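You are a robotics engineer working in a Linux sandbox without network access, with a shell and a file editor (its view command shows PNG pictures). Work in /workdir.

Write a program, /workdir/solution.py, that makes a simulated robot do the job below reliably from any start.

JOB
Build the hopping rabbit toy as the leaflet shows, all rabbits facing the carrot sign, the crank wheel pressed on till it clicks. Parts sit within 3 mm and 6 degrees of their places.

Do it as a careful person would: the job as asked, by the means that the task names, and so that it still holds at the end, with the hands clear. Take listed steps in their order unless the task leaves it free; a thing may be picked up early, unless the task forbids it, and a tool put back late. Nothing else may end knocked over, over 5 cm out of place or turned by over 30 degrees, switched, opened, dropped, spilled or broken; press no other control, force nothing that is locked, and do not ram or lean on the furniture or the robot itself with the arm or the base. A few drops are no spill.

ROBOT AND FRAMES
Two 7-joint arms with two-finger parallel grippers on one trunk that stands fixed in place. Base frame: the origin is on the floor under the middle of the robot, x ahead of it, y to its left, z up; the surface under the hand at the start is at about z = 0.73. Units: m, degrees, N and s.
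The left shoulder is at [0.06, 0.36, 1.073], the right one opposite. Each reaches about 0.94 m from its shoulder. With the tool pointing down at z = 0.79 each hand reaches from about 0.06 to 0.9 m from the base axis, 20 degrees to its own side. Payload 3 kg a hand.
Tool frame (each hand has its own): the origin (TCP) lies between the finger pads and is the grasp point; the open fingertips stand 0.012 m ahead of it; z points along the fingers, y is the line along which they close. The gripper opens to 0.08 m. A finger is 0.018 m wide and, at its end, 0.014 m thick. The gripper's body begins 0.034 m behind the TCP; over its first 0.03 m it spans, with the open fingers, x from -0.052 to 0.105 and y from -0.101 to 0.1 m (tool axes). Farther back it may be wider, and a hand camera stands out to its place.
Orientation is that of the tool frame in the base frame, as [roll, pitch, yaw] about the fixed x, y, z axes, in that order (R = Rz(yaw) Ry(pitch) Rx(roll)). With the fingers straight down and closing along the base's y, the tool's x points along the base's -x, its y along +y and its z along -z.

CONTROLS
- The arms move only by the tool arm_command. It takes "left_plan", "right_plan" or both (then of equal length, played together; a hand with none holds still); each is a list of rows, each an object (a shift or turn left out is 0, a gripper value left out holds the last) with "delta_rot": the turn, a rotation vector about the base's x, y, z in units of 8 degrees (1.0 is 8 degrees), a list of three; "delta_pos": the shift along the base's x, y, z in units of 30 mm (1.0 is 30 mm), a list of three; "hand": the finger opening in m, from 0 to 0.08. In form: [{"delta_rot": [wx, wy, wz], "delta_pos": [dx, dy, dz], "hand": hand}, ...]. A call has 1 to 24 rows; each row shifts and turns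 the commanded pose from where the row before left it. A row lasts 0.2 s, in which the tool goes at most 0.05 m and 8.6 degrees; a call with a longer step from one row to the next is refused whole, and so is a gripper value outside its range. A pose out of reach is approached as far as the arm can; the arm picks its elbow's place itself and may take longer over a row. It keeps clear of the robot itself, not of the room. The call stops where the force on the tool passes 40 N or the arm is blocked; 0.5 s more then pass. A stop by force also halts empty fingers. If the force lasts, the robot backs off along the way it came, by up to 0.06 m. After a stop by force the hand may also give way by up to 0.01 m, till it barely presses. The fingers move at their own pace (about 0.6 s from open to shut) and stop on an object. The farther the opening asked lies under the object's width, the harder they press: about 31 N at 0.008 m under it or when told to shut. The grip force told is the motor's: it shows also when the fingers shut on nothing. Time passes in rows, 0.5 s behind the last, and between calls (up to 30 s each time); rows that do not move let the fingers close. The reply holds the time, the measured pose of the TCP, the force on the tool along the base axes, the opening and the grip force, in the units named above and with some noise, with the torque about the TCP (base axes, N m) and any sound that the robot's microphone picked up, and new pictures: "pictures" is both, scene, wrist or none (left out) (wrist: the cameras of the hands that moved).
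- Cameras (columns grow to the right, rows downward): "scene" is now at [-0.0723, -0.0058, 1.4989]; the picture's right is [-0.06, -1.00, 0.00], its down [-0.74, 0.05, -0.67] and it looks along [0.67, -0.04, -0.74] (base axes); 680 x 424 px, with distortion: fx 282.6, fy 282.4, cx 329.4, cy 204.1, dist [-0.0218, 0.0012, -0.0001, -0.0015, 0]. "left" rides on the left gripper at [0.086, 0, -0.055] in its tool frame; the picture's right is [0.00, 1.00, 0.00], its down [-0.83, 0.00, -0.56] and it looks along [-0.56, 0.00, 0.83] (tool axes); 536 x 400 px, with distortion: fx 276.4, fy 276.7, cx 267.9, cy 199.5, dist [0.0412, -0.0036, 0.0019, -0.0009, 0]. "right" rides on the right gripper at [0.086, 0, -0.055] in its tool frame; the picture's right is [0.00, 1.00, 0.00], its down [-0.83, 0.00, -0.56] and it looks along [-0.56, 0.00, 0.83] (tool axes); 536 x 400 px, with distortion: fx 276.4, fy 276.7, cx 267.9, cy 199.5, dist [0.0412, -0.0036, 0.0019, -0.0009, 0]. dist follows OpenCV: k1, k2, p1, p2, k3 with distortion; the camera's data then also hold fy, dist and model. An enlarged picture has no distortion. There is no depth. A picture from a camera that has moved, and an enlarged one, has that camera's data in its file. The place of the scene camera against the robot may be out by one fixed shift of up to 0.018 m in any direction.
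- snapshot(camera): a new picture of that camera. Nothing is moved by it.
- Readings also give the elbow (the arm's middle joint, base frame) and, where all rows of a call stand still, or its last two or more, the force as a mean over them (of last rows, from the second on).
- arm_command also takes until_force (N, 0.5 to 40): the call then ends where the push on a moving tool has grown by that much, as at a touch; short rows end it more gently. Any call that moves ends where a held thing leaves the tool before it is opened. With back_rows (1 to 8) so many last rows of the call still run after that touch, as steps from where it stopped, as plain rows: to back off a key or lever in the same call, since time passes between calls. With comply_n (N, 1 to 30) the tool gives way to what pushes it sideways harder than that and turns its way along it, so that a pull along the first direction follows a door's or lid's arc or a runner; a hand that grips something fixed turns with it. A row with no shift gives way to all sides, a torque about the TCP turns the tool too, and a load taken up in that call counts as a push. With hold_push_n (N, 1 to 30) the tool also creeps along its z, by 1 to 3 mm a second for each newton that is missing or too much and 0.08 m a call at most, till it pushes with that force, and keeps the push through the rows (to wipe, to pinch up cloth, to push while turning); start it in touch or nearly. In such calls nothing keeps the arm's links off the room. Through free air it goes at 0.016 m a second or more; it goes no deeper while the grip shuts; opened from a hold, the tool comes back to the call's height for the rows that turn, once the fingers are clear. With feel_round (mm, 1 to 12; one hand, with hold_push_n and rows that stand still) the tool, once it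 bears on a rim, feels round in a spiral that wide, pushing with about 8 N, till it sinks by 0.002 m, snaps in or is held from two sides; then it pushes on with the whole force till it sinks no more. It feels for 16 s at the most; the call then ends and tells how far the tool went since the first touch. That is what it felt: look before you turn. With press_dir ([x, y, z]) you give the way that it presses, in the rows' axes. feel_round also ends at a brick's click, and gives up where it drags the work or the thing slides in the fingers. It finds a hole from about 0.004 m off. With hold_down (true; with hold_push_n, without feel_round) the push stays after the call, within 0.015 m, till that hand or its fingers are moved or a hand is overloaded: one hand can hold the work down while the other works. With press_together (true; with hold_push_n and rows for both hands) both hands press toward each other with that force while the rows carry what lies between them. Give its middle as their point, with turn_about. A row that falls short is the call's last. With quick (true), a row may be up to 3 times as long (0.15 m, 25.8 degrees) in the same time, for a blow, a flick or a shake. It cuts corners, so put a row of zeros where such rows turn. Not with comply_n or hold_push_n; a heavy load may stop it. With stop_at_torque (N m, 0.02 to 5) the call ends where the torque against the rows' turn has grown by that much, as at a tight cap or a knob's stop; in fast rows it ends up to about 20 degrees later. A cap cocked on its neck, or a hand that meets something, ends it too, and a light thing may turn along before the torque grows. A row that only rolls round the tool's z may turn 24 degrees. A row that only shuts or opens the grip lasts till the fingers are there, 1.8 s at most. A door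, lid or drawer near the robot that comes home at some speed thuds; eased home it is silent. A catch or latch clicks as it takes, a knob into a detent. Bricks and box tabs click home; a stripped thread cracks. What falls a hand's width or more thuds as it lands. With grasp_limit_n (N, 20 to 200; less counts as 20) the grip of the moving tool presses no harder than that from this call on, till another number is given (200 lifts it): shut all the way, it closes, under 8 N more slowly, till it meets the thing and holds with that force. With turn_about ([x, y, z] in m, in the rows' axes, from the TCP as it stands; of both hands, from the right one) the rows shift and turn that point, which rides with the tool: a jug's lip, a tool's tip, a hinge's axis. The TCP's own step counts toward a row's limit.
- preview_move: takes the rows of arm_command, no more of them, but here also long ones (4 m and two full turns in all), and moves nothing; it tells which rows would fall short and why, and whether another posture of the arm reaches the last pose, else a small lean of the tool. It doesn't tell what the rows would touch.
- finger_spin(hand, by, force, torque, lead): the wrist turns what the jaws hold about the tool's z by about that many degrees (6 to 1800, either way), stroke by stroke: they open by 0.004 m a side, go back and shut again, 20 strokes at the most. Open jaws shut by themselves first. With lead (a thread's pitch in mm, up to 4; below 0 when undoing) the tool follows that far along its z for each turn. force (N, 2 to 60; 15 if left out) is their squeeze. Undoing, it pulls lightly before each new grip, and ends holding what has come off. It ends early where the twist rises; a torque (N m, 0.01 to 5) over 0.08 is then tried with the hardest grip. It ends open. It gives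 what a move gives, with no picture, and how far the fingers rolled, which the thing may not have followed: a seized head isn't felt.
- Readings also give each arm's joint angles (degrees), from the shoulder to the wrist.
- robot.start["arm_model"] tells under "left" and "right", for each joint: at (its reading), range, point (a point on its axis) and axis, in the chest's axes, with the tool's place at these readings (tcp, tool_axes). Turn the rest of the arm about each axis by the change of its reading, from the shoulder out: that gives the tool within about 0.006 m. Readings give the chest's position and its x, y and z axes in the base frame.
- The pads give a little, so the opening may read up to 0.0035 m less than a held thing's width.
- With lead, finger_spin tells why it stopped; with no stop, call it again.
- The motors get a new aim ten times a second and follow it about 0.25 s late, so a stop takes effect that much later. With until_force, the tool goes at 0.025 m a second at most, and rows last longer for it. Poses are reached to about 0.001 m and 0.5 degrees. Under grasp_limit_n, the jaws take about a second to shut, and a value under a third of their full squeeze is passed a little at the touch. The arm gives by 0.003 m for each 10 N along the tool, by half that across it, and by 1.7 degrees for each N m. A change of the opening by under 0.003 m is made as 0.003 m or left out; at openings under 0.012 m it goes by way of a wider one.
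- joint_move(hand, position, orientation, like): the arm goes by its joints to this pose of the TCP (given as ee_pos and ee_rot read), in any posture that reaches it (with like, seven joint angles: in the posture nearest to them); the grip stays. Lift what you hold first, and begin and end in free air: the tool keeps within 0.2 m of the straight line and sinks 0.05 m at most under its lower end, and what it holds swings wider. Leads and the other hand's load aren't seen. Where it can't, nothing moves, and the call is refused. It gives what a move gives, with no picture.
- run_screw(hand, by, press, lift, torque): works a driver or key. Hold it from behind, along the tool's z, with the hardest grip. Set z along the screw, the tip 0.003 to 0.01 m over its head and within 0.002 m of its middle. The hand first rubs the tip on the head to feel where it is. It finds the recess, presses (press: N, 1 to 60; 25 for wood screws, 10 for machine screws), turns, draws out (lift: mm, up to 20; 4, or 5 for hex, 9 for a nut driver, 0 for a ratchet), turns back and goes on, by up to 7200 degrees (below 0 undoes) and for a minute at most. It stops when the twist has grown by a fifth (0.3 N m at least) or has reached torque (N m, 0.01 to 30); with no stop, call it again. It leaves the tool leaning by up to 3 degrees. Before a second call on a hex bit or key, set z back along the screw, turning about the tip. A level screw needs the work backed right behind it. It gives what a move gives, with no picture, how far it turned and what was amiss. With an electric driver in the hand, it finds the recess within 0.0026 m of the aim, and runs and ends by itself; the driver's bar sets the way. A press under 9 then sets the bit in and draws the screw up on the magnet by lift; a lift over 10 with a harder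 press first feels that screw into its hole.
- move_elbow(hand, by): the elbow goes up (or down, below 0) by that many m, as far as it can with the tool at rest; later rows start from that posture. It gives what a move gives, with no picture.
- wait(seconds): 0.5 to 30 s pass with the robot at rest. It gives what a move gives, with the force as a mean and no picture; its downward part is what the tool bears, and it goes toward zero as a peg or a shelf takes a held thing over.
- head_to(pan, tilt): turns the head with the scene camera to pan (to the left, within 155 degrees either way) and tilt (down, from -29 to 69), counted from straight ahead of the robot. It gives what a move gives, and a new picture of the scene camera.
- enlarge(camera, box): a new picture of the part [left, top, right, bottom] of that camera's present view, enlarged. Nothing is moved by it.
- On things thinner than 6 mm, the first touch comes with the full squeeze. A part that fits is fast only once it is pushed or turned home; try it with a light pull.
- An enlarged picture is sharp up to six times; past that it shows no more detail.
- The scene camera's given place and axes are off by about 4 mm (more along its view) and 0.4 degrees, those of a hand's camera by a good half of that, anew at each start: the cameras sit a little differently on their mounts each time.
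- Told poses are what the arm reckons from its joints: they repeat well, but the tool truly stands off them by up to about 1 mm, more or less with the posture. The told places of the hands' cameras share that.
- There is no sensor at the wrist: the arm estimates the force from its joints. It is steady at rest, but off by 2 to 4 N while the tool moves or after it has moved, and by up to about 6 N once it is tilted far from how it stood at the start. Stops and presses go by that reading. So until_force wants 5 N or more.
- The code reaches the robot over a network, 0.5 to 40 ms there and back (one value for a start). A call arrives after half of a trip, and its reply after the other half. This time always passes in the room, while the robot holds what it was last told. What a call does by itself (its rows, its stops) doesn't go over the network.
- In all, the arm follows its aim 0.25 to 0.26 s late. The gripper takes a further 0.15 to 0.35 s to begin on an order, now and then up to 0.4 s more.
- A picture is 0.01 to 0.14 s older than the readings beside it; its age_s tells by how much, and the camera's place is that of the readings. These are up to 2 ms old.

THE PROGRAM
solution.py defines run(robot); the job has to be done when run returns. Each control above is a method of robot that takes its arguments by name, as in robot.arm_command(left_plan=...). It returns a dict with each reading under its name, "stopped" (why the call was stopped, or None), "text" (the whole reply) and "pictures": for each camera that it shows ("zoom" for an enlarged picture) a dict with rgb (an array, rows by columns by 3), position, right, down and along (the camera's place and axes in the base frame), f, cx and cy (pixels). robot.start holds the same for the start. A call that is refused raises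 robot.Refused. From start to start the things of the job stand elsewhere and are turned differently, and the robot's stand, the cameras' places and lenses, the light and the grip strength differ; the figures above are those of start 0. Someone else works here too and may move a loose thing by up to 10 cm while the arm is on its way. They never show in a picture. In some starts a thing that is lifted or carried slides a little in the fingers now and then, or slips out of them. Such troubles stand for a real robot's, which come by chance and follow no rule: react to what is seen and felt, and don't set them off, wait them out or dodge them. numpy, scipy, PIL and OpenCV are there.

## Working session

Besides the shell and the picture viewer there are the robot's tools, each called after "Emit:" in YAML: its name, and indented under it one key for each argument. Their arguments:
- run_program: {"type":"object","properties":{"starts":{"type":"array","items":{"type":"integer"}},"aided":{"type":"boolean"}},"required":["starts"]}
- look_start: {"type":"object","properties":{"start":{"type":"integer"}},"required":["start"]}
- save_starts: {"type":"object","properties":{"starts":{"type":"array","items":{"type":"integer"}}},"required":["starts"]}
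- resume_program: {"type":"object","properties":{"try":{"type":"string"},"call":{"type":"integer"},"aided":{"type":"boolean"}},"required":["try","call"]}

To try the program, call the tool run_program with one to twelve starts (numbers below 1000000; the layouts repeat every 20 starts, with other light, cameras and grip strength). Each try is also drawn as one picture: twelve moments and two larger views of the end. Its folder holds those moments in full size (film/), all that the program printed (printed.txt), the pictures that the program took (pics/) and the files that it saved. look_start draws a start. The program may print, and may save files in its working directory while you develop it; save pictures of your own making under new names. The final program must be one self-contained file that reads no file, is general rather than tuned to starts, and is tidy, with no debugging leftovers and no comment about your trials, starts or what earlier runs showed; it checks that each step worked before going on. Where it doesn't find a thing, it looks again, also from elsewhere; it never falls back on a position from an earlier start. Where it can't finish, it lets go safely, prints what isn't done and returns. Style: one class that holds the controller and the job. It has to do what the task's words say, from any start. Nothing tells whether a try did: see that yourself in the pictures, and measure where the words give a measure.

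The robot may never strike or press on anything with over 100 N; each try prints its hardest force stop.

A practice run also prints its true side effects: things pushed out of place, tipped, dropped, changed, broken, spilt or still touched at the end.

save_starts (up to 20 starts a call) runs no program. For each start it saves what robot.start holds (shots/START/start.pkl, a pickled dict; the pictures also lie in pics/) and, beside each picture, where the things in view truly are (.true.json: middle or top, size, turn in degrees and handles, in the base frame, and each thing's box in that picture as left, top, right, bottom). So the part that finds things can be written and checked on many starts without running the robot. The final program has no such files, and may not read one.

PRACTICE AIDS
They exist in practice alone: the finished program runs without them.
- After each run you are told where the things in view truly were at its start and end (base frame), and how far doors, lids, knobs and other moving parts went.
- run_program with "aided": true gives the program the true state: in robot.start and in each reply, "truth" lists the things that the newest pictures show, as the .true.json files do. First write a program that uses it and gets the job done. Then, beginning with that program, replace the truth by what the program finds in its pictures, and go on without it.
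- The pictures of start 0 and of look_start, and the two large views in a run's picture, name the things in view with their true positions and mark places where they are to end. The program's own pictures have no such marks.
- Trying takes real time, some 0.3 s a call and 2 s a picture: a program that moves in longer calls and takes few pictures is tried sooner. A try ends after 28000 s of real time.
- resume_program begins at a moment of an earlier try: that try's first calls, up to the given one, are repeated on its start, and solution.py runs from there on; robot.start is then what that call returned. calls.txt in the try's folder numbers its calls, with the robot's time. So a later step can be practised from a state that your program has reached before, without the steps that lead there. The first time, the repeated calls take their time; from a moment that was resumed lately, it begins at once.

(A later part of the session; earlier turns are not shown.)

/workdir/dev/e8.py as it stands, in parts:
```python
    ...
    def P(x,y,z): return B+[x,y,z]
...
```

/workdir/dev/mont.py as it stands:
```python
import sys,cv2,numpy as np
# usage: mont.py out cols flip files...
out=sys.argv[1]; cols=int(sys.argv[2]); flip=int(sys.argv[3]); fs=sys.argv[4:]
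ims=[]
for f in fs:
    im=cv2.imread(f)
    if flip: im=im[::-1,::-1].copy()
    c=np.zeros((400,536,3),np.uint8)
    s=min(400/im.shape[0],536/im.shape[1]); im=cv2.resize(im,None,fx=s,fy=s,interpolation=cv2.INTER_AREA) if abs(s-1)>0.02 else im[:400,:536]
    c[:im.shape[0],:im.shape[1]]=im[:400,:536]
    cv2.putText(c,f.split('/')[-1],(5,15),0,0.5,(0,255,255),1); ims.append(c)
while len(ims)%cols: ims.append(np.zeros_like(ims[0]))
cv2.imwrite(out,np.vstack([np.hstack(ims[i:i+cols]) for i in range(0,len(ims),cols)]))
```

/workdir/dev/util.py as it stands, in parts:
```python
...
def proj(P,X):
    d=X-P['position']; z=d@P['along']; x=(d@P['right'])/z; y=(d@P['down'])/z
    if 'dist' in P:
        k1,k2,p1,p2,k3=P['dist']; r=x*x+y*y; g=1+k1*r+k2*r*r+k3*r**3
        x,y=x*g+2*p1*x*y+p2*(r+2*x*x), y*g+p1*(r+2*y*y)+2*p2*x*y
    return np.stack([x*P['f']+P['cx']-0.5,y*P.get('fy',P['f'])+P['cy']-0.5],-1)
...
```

```bash
cd /workdir; for r in runs/01[1-4]*; do echo $r; ls -l --time-style=full-iso $r | awk '{print $7,$9}' | grep -E "solution|scene.pkl|info.pkl"; done; python3 dev/mont.py pics/m1.png 4 0 runs/01[1-4]*/{leaf,scene}.png; python3 dev/mont.py pics/m2.png 4 1 runs/011*/{left_open,left_o1,left_o2,left_s1}.png runs/012*/{right_open,right_o1,right_o2,right_s1}.png
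```

```text
runs/011_start11
07:22:56.437394854 info.pkl
07:22:45.553755167 scene.pkl
07:22:41.080966026 solution.py
runs/011_start25
07:22:56.229062074 info.pkl
07:22:45.044971605 scene.pkl
07:22:40.347058719 solution.py
runs/011_start3
07:22:55.244625602 info.pkl
07:22:42.973755283 scene.pkl
07:22:38.349735841 solution.py
runs/011_start47
07:22:53.672723754 info.pkl
07:22:42.070010392 scene.pkl
07:22:38.266630592 solution.py[ WARN:0@0.134] global loadsave.cpp:275 findDecoder imread_('runs/012*/right_open.png'): can't open/read file: check file path/integrity
Traceback (most recent call last):
  File "/workdir/dev/mont.py", line 7, in <module>
    if flip: im=im[::-1,::-1].copy()
                ~~^^^^^^^^^^^
TypeError: 'NoneType' object is not subscriptable
```

```bash
cd /workdir; python3 dev/mont.py pics/m1.png 4 0 runs/011*/leaf.png runs/011*/scene.png; python3 dev/mont.py pics/m2.png 4 1 runs/011*t3/{left_open,left_o1,left_o2,left_s1}.png runs/011*t11/{right_open,right_o1,right_o2,right_s1}.png; python3 -c "
import cv2,numpy as np
cv2.imwrite('pics/m1.png',np.vstack([cv2.imread('pics/m1.png'),cv2.imread('pics/m2.png')]))"
```

```text
(no output)
```

View /workdir/pics/m1.png

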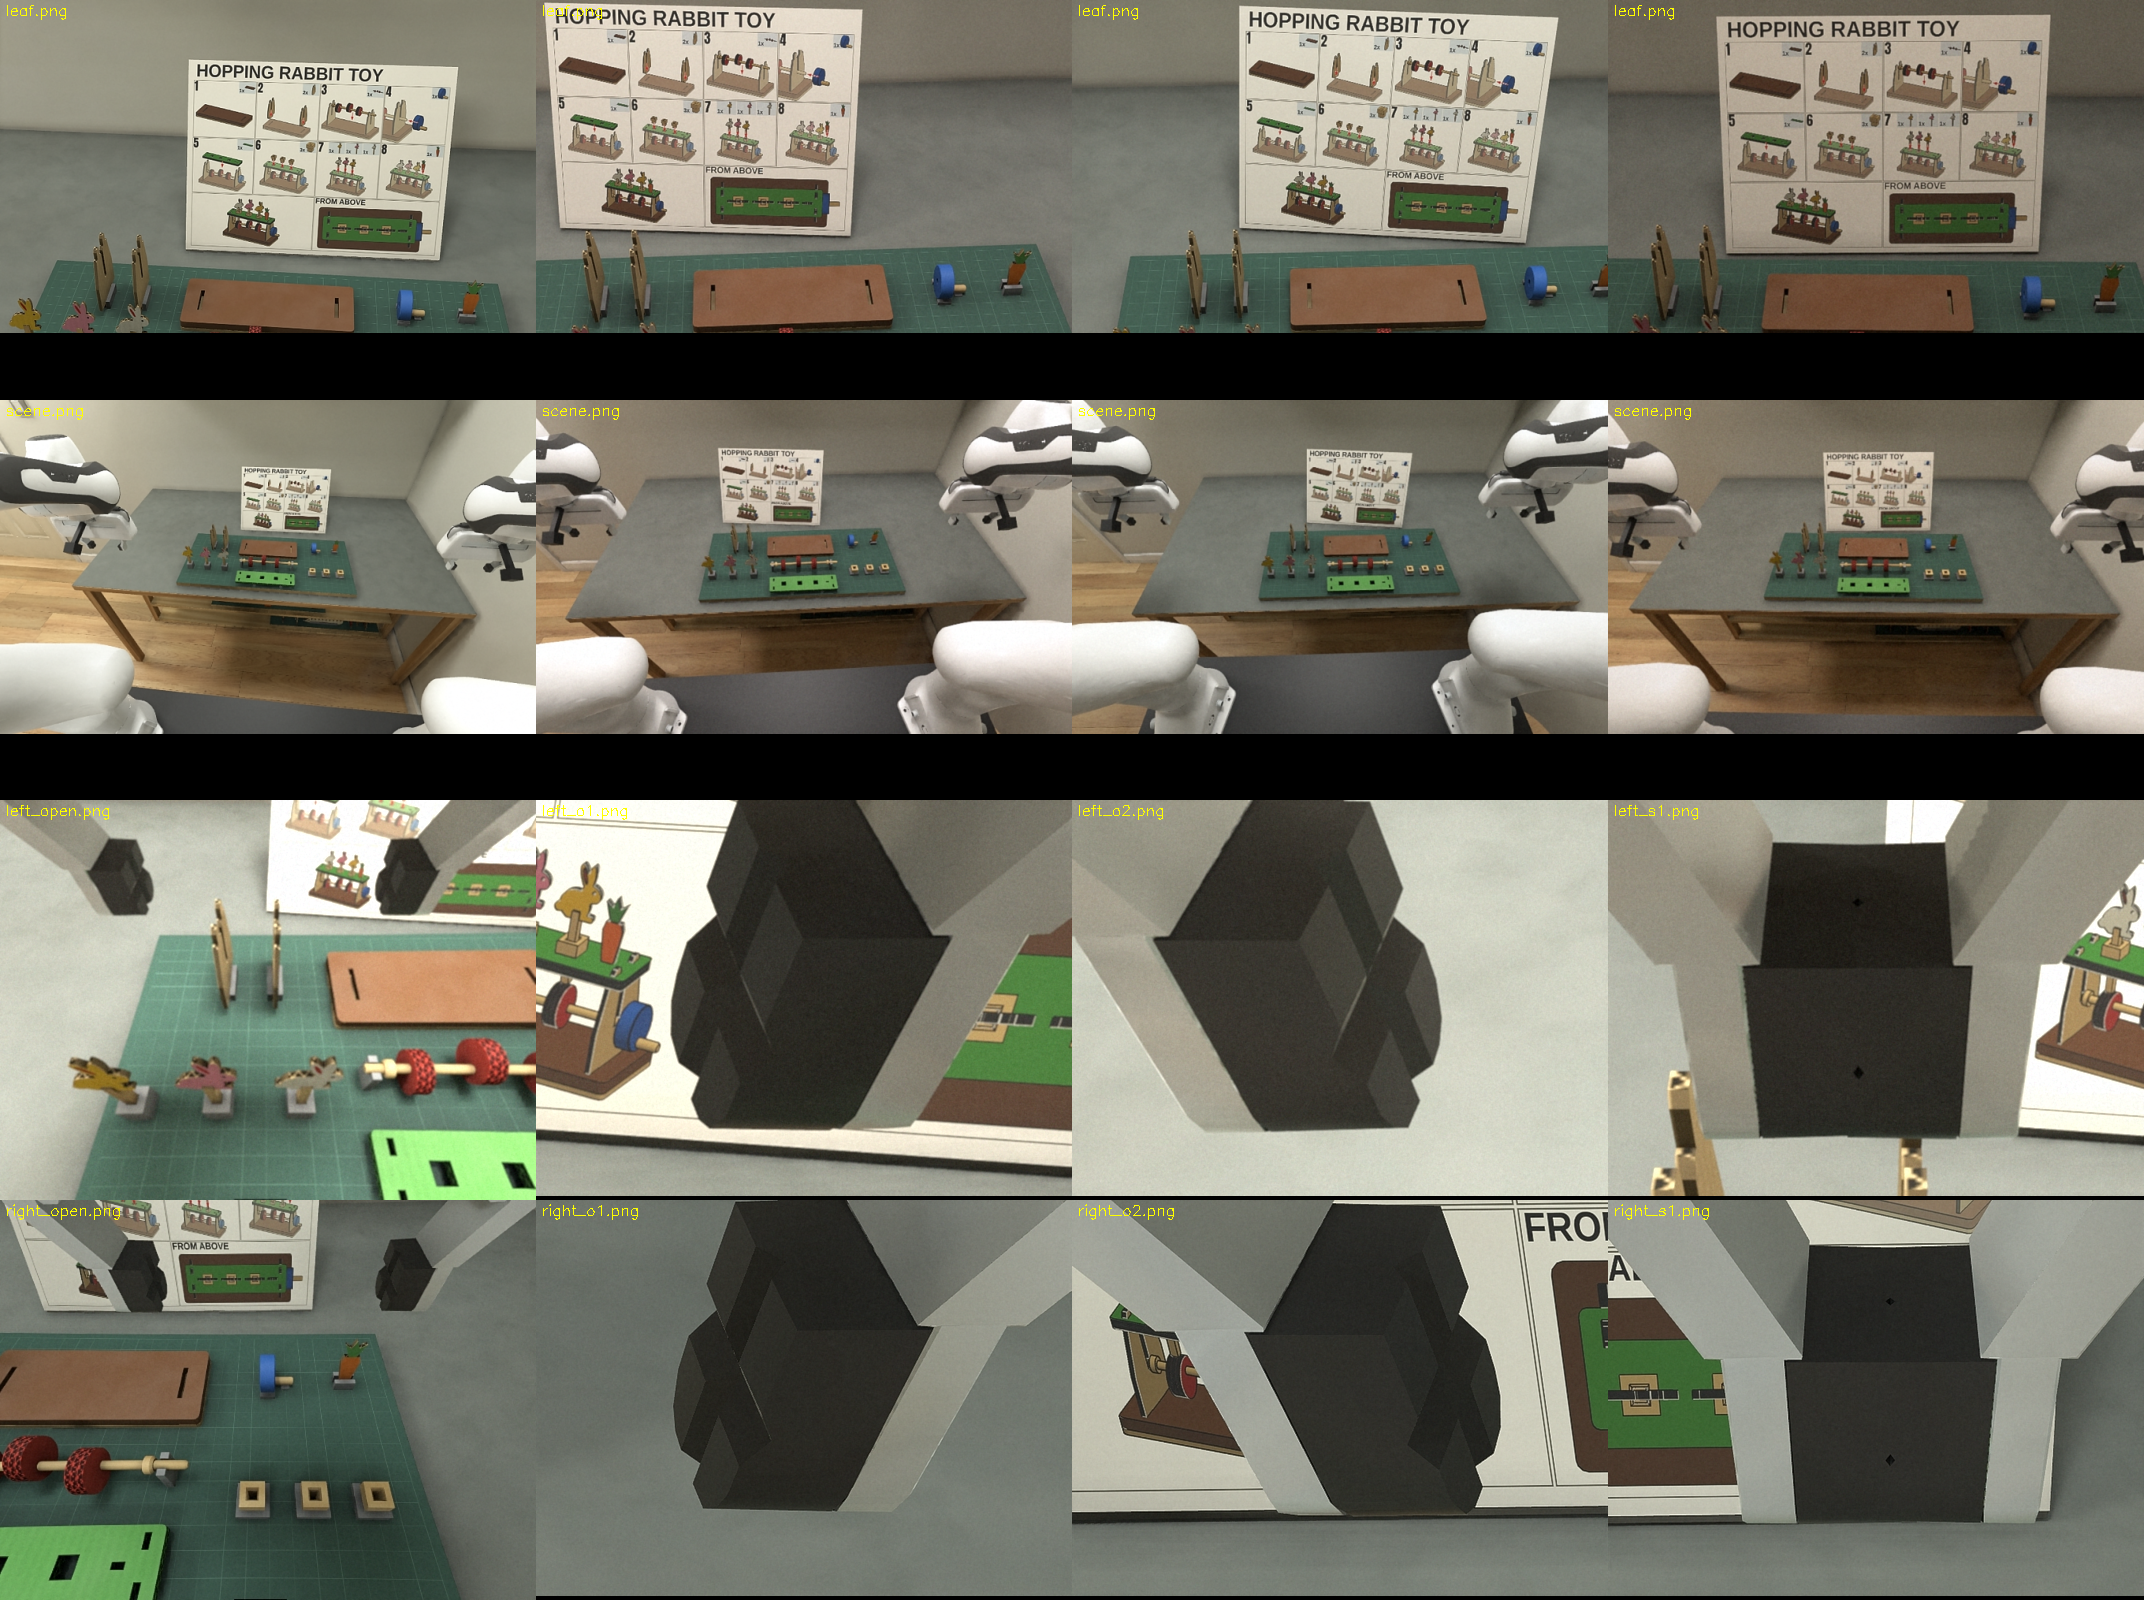

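```bash
cd /workdir; mkdir -p src; cat > src/10_geom.py <<'E'
"""Builds the hopping rabbit toy.

Every part is known by its shape. Its pose is found by fitting the shape's edges to
the cameras' pictures, in its holder, in the fingers and on the toy.

Lengths are in mm and angles in degrees. A pose is a 4 x 4 matrix. The axes of the mat,
the toy and each upright part are: x away from the reader, y to the left, z up.
"""
from collections import namedtuple

import cv2
import numpy as np
from scipy.ndimage import gaussian_filter1d
from scipy.spatial.transform import Rotation


# ---------------------------------------------------------------- poses

def shift(x=0.0, y=0.0, z=0.0):
    pose = np.eye(4)
    pose[:3, 3] = x, y, z
    return pose


def turn(x=0.0, y=0.0, z=0.0):
    """The turn by this rotation vector."""
    pose = np.eye(4)
    pose[:3, :3] = Rotation.from_rotvec([x, y, z], degrees=True).as_matrix()
    return pose


def step(six):
    return shift(*six[:3]) @ turn(*six[3:])


def inverse(pose):
    back = np.eye(4)
    back[:3, :3] = pose[:3, :3].T
    back[:3, 3] = -pose[:3, :3].T @ pose[:3, 3]
    return back


def rotation_vector(matrix):
    return Rotation.from_matrix(matrix[:3, :3]).as_rotvec(degrees=True)


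def offset(pose, origin):
    """Shift and turn of a pose in the axes of another, as six numbers."""
    relative = inverse(origin) @ pose
    return np.r_[relative[:3, 3], rotation_vector(relative)]


def carry(pose, points):
    return points @ pose[:3, :3].T + pose[:3, 3]


def unit(vectors):
    return vectors / np.maximum(np.linalg.norm(vectors, axis=-1, keepdims=True), 1e-9)


def heading(pose):
    return np.degrees(np.arctan2(pose[1, 0] - pose[0, 1], pose[0, 0] + pose[1, 1]))


def levelled(pose):
    return shift(*pose[:3, 3]) @ turn(z=heading(pose))


# ---------------------------------------------------------------- shapes

Prism = namedtuple("Prism", "rings low high frame taper centre radius")
Shape = namedtuple("Shape", "prisms ends normals sharp corners")

ALONG_Z = np.eye(4)
ALONG_Y = np.array([[-1.0, 0, 0, 0], [0, 0, 1, 0], [0, 1, 0, 0], [0, 0, 0, 1]])
ALONG_X = np.array([[0.0, 0, 1, 0], [1, 0, 0, 0], [0, 1, 0, 0], [0, 0, 0, 1]])


def rectangle(width, height, u=0.0, v=0.0):
    return np.array([[-1, -1], [1, -1], [1, 1], [-1, 1]]) * [width / 2, height / 2] + [u, v]


def circle(radius, u=0.0, v=0.0, sides=32):
    angles = np.arange(sides) * 2 * np.pi / sides
    return radius * np.c_[np.cos(angles), np.sin(angles)] + [u, v]


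def rounded(width, height, radius):
    arcs = np.radians(np.arange(4)[:, None] * 90 + 180 + np.linspace(0, 90, 5))
    middles = rectangle(width - 2 * radius, height - 2 * radius)[:, None]
    return (middles + radius * np.stack([np.cos(arcs), np.sin(arcs)], -1)).reshape(-1, 2)


def mirrored(right_half):
    half = np.array(right_half, float)
    return np.vstack([half, half[half[:, 0] > 0][::-1] * [-1, 1]])


def prism(outline, low, high, frame=ALONG_Z, holes=(), taper=(1.0, 1.0)):
    """An anticlockwise outline drawn out from low to high along the frame's z."""
    outline = np.array(outline, float)
    middle = (outline.min(0) + outline.max(0)) / 2
    radius = np.hypot(np.linalg.norm(outline - middle, axis=1).max(), (high - low) / 2)
    centre = carry(frame, np.r_[middle, (low + high) / 2])
    return Prism([outline] + [hole[::-1] for hole in holes], low, high, frame, taper, centre, radius)


def block(x, y, z):
    return prism(rectangle(x[1] - x[0], y[1] - y[0], np.mean(x), np.mean(y)), *z)


def prism_edges(body):
    """Each edge as its ends, the normals of its two faces, and whether it is a crease."""
    edges = []
    up = np.array([0.0, 0.0, 1.0])
    for index, ring in enumerate(body.rings):
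        middle = ring.mean(0)
        low, high = (np.c_[middle + (ring - middle) * (1 if index else scale), np.full(len(ring), z)]
                     for scale, z in zip(body.taper, (body.low, body.high)))
        sides = unit(np.cross(np.roll(low, -1, 0) - low, high - low))
        for i, side in enumerate(sides):
            j = (i + 1) % len(ring)
            edges.append((low[i], low[j], -up, -up if index else side, True))
            edges.append((high[i], high[j], up, up if index else side, True))
            if index == 0:
                edges.append((low[i], high[i], sides[i - 1], side, sides[i - 1] @ side < 0.87))
    spin = body.frame[:3, :3]
    return [(carry(body.frame, np.array([a, b])), np.array([spin @ m, spin @ n]), crease)
            for a, b, m, n, crease in edges]


def shape(*prisms, lines=None):
    """Prisms as one rigid thing; with lines, these stand for its edges."""
    if lines is None:
        edges = [edge for body in prisms for edge in prism_edges(body)]
    else:
        edges = [(np.array(line, float), np.zeros((2, 3)), True) for line in lines]
    ends, normals, sharp = (np.array(column) for column in zip(*edges))
    return Shape(prisms, ends, normals, sharp, np.unique(ends.reshape(-1, 3).round(2), axis=0))


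def hidden_by(body, points, eye):
    """Which of the points the prism hides from the eye (all in the prism's frame)."""
    ray = eye - points
    rise = np.where(np.abs(ray[:, 2]) < 1e-9, 1e-9, ray[:, 2])
    caps = np.sort((np.array([[body.low], [body.high]]) - points[:, 2]) / rise, axis=0)
    enter, leave = np.maximum(caps[0], 0.3 / np.linalg.norm(ray, axis=1)), np.minimum(caps[1], 1.0)
    start = (points + ray * enter[:, None])[:, None, :2]
    run = (ray * (leave - enter)[:, None])[:, None, :2]
    middle = body.rings[0].mean(0)
    rings = [middle + (body.rings[0] - middle) * min(body.taper)] + body.rings[1:]
    corner = np.vstack(rings)
    side = np.vstack([np.roll(ring, -1, 0) for ring in rings]) - corner
    gap = corner - start
    cross = run[..., 0] * side[:, 1] - run[..., 1] * side[:, 0]
    cross = np.where(np.abs(cross) < 1e-12, 1e-12, cross)
    on_ray = (gap[..., 0] * side[:, 1] - gap[..., 1] * side[:, 0]) / cross
    on_side = (gap[..., 0] * run[..., 1] - gap[..., 1] * run[..., 0]) / cross
    crossing = (on_ray > 0) & (on_side >= 0) & (on_side < 1)
    return (leave > enter) & ((crossing & (on_ray < 1)).any(1) | (crossing.sum(1) % 2 == 1))


def in_sight(points, eye, scene):
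    """Which points the eye sees past the scene's (shape, pose) pairs."""
    seen = np.ones(len(points), bool)
    ray = unit(points - eye)
    reach = np.linalg.norm(points - eye, axis=1)
    for thing, pose in scene:
        for body in thing.prisms:
            centre = carry(pose, body.centre) - eye
            depth = ray @ centre
            near = seen & (centre @ centre - depth ** 2 < body.radius ** 2) & (depth - body.radius < reach)
            if near.any():
                back = inverse(pose @ body.frame)
                seen[near] = ~hidden_by(body, carry(back, points[near]), carry(back, eye))
    return seen


E
cat > src/20_kit.py <<'E'
# ---------------------------------------------------------------- the kit

WALL_Y = 100.0
CAM_Y = (66.0, 12.0, -42.0)
CARROT_Y = -82.0
CAM_RADIUS = 18.0
CAM_CENTRES = ((0.0, -8.0), (6.93, 4.0), (-6.93, 4.0))

PLINTH = shape(prism(rounded(100, 250, 6), 0, 18, holes=[rectangle(44.5, 5.5, 0, y) for y in (WALL_Y, -WALL_Y)]))
WALL = shape(prism(mirrored([
    (19.5, 0), (22, 3.5), (22, 11), (40, 11), (40, 51), (29, 93), (23, 93), (23, 104.5), (20.5, 108),
    (13.5, 108), (11, 104.5), (11, 93), (7.8, 93), (4.3, 89), (4.3, 45)]), -2.5, 2.5, ALONG_Y))
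SHAFT = shape(
    prism(circle(4), -123.5, 111, ALONG_Y),
    prism(circle(4), -126, -123.5, ALONG_Y, taper=(0.68, 1)),
    prism(circle(8), 89, 94.5, ALONG_Y),
    prism(circle(8), 94.5, 97, ALONG_Y, taper=(1, 0.7)),
    prism(circle(8), -94.5, -89, ALONG_Y),
    prism(circle(8), -97, -94.5, ALONG_Y, taper=(0.7, 1)),
    *[prism(circle(CAM_RADIUS, -x, z), y - 7.5, y + 7.5, ALONG_Y) for y, (x, z) in zip(CAM_Y, CAM_CENTRES)])
CRANK = shape(
    prism(circle(21.5, sides=48), -15, -1, ALONG_Y),
    prism(circle(21.5, sides=48), -1, 0, ALONG_Y, holes=[circle(4.7)], taper=(1, 0.955)),
    prism(circle(21.5, sides=48), -16, -15, ALONG_Y, taper=(0.955, 1)),
    prism(circle(5, 0, -13), -38, -16, ALONG_Y))
DECK = shape(prism(rounded(58, 228, 4), 0, 10, holes=(
    [rectangle(12.6, 5.6, x, y) for x in (17, -17) for y in (WALL_Y, -WALL_Y)]
    + [rectangle(16.4, 16.4, 0, y) for y in CAM_Y] + [rectangle(5.4, 10.4, 0, CARROT_Y)])))
GUIDE = shape(
    prism(rectangle(16, 16), 0, 2.5, taper=(13 / 16, 1)),
    prism(rectangle(16, 16), 2.5, 14),
    prism(rectangle(22, 22), 14, 26, holes=[rectangle(11.4, 11.4)]))
RABBIT = shape(
    prism(rectangle(8, 8), 0, 2.5, taper=(0.68, 1)),
    prism(rectangle(8, 8), 2.5, 70),
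    prism([(-16, 62), (9.5, 62), (12, 63.5), (15.5, 66.5), (19, 65.5), (22, 67), (23.3, 70), (22.3, 73), (19, 74.7),
           (17.5, 80), (13.5, 85), (8, 88), (-1.5, 89.3), (-3.2, 94.5), (0.5, 101), (2.2, 108), (2, 112), (0, 113.3),
           (-3.5, 111), (-6.5, 106.3), (-8.5, 112), (-11, 114), (-13, 111.5), (-14, 105), (-13, 96.2), (-18, 94),
           (-21.5, 90.5), (-22.5, 87), (-21, 83), (-17, 80.3), (-12.6, 79.8), (-13, 74), (-11.5, 68.2), (-16, 68),
           (-18, 66.5), (-18, 63.5)], -2.5, 2.5, ALONG_X))
CARROT = shape(prism(mirrored([
    (3, 0), (5, 3), (5, 13), (6.5, 13), (10.5, 44), (8, 52), (4, 52), (11, 70), (4, 65), (0, 74)]), -2.5, 2.5, ALONG_X))
MAT = shape(block((-160, 160), (-350, 350), (-20, 0)))
HOLDERS = shape(
    *[block((48, 92), (y + side * 5.3 - 2.5, y + side * 5.3 + 2.5), (0, 10)) for y in (190, 245) for side in (1, -1)],
    *[block((-81, -59), (y - 11, y + 11), (0, 22)) for y in (170, 242, 314)],
    *[block((-86, -54), (y - 16, y + 16), (0, 8)) for y in (-185, -240, -295)],
    *[block((-56, -34), (y - 4, y + 4), (0, 26)) for y in (104, -104)],
    *[block((x - 3, x + 3), (y - 4, y + 4), (26, 34)) for x in (-53, -37) for y in (104, -104)],
    *[block((x - 2.5, x + 2.5), (-302, -278), (0, 12)) for x in (64.7, 75.3)],
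    *[block((x - 3, x + 3), (-207, -189), (0, 5)) for x in (51, 89)])

Part = namedtuple("Part", "shape home seat")
PARTS = {
    "plinth": Part(PLINTH, (60, 0, 0), (0, 0, 0)),
    "right wall": Part(WALL, (70, 190, 0), (0, -WALL_Y, 7)),
    "left wall": Part(WALL, (70, 245, 0), (0, WALL_Y, 7)),
    "cam shaft": Part(SHAFT, (-45, 0, 30), (0, 0, 56)),
    "crank wheel": Part(CRANK, (70, -190, 21.5), (0, -112, 56)),
    "deck": Part(DECK, (-122, 0, 10), (0, 0, 100)),
    "left guide": Part(GUIDE, (-70, -185, 0), (0, CAM_Y[0], 96)),
    "middle guide": Part(GUIDE, (-70, -240, 0), (0, CAM_Y[1], 96)),
    "right guide": Part(GUIDE, (-70, -295, 0), (0, CAM_Y[2], 96)),
    "yellow rabbit": Part(RABBIT, (-70, 314, 0), (0, CAM_Y[2], 74)),
    "pink rabbit": Part(RABBIT, (-70, 242, 0), (0, CAM_Y[1], 74)),
    "white rabbit": Part(RABBIT, (-70, 170, 0), (0, CAM_Y[0], 74)),
    "carrot sign": Part(CARROT, (70, -290, 0), (0, CARROT_Y, 97)),
}


E
cat > src/30_vision.py <<'E'
# ---------------------------------------------------------------- pictures

View = namedtuple("View", "image camera focal centre dist scene")
Fit = namedtuple("Fit", "pose match samples")


def project(view, points):
    """Pixel coordinates and depths of points given in the base frame."""
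    local = (points - view.camera[:3, 3]) @ view.camera[:3, :3]
    depth = np.maximum(local[..., 2], 1e-3)
    x, y = np.clip(local[..., 0] / depth, -2, 2), np.clip(local[..., 1] / depth, -2, 2)
    k1, k2, p1, p2, k3 = view.dist
    r = x * x + y * y
    bulge = 1 + r * (k1 + r * (k2 + r * k3))
    bent = np.stack([x * bulge + 2 * p1 * x * y + p2 * (r + 2 * x * x),
                     y * bulge + p1 * (r + 2 * y * y) + 2 * p2 * x * y], -1)
    return bent * view.focal + view.centre, local[..., 2]


def in_frame(view, pixels, margin):
    height, width = view.image.shape[:2]
    return ((pixels > margin) & (pixels < np.array([width, height]) - 1 - margin)).all(-1)


def sample(image, pixels):
    flat = pixels.reshape(len(pixels), -1, 2).astype(np.float32)
    values = cv2.remap(image, flat, None, cv2.INTER_LINEAR, borderMode=cv2.BORDER_REPLICATE)
    return values.reshape(*pixels.shape[:-1], -1)


def edge_points(thing, pose, view, others=(), spacing=7.0):
    """Points on the thing's visible edges (in its frame), and the edges' normals in the picture."""
    eye = view.camera[:3, 3]
    sight = unit(carry(inverse(pose), eye) - thing.ends.mean(1))
    facing = np.einsum("efk,ek->ef", thing.normals, sight)
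    front = facing >= 0
    drawn = (front[:, 0] != front[:, 1]) | (thing.sharp & (facing.min(1) >= 0))
    ends = thing.ends[drawn]
    pixels, depth = project(view, carry(pose, ends))
    length = np.linalg.norm(pixels[:, 1] - pixels[:, 0], axis=1) * (depth.max(1) > 10)
    total = np.r_[0, np.cumsum(np.minimum(length, 4000))]
    marks = np.arange(spacing / 2, total[-1], spacing)
    edge = np.searchsorted(total, marks) - 1
    part = (marks - total[edge]) / np.diff(total)[edge]
    run = ends[edge, 1] - ends[edge, 0]
    points = ends[edge, 0] + run * part[:, None]
    pixels, depth = project(view, carry(pose, points))
    keep = in_frame(view, pixels, 4) & (depth > 20)
    keep[keep] = in_sight(carry(pose, points[keep]), eye, [(thing, pose), *others, *view.scene])
    tangent = unit(project(view, carry(pose, points[keep] + 0.05 * unit(run[keep])))[0] - pixels[keep])
    return points[keep], tangent[:, ::-1] * [1, -1]


def edges_near(view, pixels, normals, span):
    """Along each normal the four best steps in colour: their distances and strengths."""
    across = np.arange(-span - 3, span + 3.1, 0.5)
    along = np.linspace(-3, 3, 5)
    tangents = normals[:, ::-1] * [-1, 1]
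    grid = (pixels[:, None, None] + across[:, None, None] * normals[:, None, None]
            + along[:, None] * tangents[:, None, None])
    slope = gaussian_filter1d(sample(view.image, grid).mean(2), 1.6, axis=1, order=1)
    strength = 2 * np.linalg.norm(slope, axis=2)
    before, here, after = strength[:, :-2], strength[:, 1:-1], strength[:, 2:]
    peaks = np.where((here > before) & (here >= after) & (here > 2.5), here, 0)
    place = across[1:-1] + 0.25 * (before - after) / np.minimum(before - 2 * here + after, -1e-6)
    best = np.argsort(-peaks / (1 + (across[1:-1] / span) ** 2), axis=1)[:, :4]
    return np.take_along_axis(place, best, 1), np.take_along_axis(peaks, best, 1)


def pixel_slopes(view, pose, points, normals):
    """How far the points move along their normals for a small shift and turn of the pose."""
    to_camera = inverse(view.camera) @ pose
    local = carry(to_camera, points)
    flat = normals * view.focal / local[:, 2:]
    push = np.c_[flat, -(flat * local[:, :2]).sum(1) / local[:, 2]] @ to_camera[:3, :3]
    return np.c_[push, np.radians(np.cross(points, push))]


def fit(thing, guess, views, spread, others=(), spans=(2.5, 0.8), prior=None):
    """Draws the thing's edges onto those in the views, from up to the spans away.

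    The spread tells how far the pose may be from the prior, in the prior's shifts and turns.
    """
    prior = guess if prior is None else prior
    pose, match, count = guess, 0.0, 0
    stiffness = np.diag(np.asarray(spread, float) ** -2.0)
    for span in spans:
        rows = []
        for view in views:
            points, normals = edge_points(thing, pose, view, others)
            if len(points):
                pixels, depth = project(view, carry(pose, points))
                reach = float(np.clip(span * view.focal[0] / np.median(depth), 2, 30))
                place, strength = edges_near(view, pixels, normals, reach)
                rows.append((pixel_slopes(view, pose, points, normals), place, strength, np.full(len(points), reach)))
        if not rows:
            return Fit(guess, 0.0, 0)
        slopes, place, strength, reach = (np.concatenate(column) for column in zip(*rows))
        trust = strength / (strength + 6)
        away, change = offset(pose, prior), np.zeros(6)
        for share in np.geomspace(0.6, 0.08, 10):
            scale = np.maximum(reach * share, 0.6)[:, None]
            miss = place - (slopes @ change)[:, None]
            weight = trust / (1 + (miss / scale) ** 2) ** 2
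            chosen = np.arange(len(miss)), weight.argmax(1)
            weighted = slopes.T * weight[chosen] / (4 * scale[:, 0] ** 2)
            change = np.linalg.solve(weighted @ slopes + stiffness, weighted @ place[chosen] - stiffness @ away)
        pose = pose @ step(change)
        miss = np.abs(place - (slopes @ change)[:, None])
        match, count = ((miss < 1.2) & (strength > 0)).any(1).mean(), len(miss)
    return Fit(pose, match, count)


E
cat > dev/vis.py <<'E'
import pickle,glob,os,sys,time
for f in sorted(glob.glob('/workdir/src/[123]*.py')): exec(open(f).read())
def load(f): return pickle.load(open(f+'.pkl','rb'))
def mkview(P,mount=np.eye(4),scene=()):
    C=np.eye(4); C[:3,:3]=Rotation.from_matrix(np.stack([P['right'],P['down'],P['along']],1)).as_matrix(); C[:3,3]=P['position']*1000
    return View(P['rgb'].astype('f4'),C@mount,np.array([P['f'],P.get('fy',P['f'])]),np.array([P['cx'],P['cy']])-0.5,P.get('dist',np.zeros(5)),list(scene))
def draw(view,items,scale=2,gain=1.0):
    im=cv2.resize(np.clip(view.image[...,::-1]*gain,0,255).astype('u1'),None,fx=scale,fy=scale,interpolation=cv2.INTER_CUBIC)
    for k,(t,p) in enumerate(items):
        pts,n=edge_points(t,p,view,[it for j,it in enumerate(items) if j!=k])
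        if not len(pts): continue
        q,_=project(view,carry(p,pts)); pl,st=edges_near(view,q,n,3); ok=((abs(pl)<1.2)&(st>0)).any(1)
        for a,o in zip((q+0.5)*scale-0.5,ok): cv2.circle(im,(int(a[0]*16),int(a[1]*16)),20,(255,255,0) if o else (255,0,255),-1,cv2.LINE_AA,4)
    return im[::-1,::-1]
def sheet(ims,cols,out):
    h=max(i.shape[0] for i in ims); w=max(i.shape[1] for i in ims)
    ims=[np.pad(i,((0,h-i.shape[0]),(0,w-i.shape[1]),(0,0))) for i in ims]
    while len(ims)%cols: ims.append(ims[0]*0)
    cv2.imwrite(out,np.vstack([np.hstack(ims[i:i+cols]) for i in range(0,len(ims),cols)]))
np.set_printoptions(precision=2,suppress=True,linewidth=160)
E
cat > dev/t1.py <<'E'
exec(open('dev/vis.py').read())
B=shift(615,-50,750); r='runs/005_start0/'
ims=[]
for n,part in (('c1','cam shaft'),('c2','cam shaft'),('h3','cam shaft'),('h4','cam shaft'),('f1','crank wheel'),('e1','crank wheel'),('d1','middle guide'),('a3','pink rabbit'),('e2','carrot sign')):
    v=mkview(load(r+n)); P=PARTS[part]; g=B@shift(*P.home); t=time.time()
    F=fit(P.shape,g,[v],[2,2,2,.3,3 if 'c'==part[0] else .3,.3],[(HOLDERS,B)],spans=(4,2,0.8)); print(n,part,offset(F.pose,g),round(F.match,2),F.samples,round(time.time()-t,3))
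    B2=shift(*(F.pose[:3,3]-g[:3,3]))@B
    ims.append(draw(v,[(P.shape,F.pose),(HOLDERS,B2)],1.25))
sheet(ims,3,'pics/t.png')
E
python3 dev/t1.py
```

```text
c1 cam shaft [-0.52  0.5   0.65  0.17 -1.22  0.03] 0.64 228 0.024
c2 cam shaft [ 0.23  0.19 -0.24  0.18 -1.73  0.14] 0.75 203 0.03
h3 cam shaft [-0.54  0.6  -0.22  0.11  0.8  -0.06] 0.72 233 0.026
h4 cam shaft [-0.4   0.69 -0.54  0.3   0.27 -0.09] 0.84 238 0.026
f1 crank wheel [-0.49  4.79  2.85  0.16 -0.05 -0.08] 0.63 465 0.066
e1 crank wheel [-1.46 -0.46  0.36 -0.06  2.17 -0.03] 0.44 405 0.054
d1 middle guide [-1.16  1.19  0.59  0.07  0.12 -0.11] 0.99 189 0.029
a3 pink rabbit [ 0.51  1.65  2.68 -0.01  0.06 -0.03] 0.66 312 0.038
e2 carrot sign [ 0.51  1.01 -0.97 -0.04 -0.34 -0.03] 0.91 153 0.019
```

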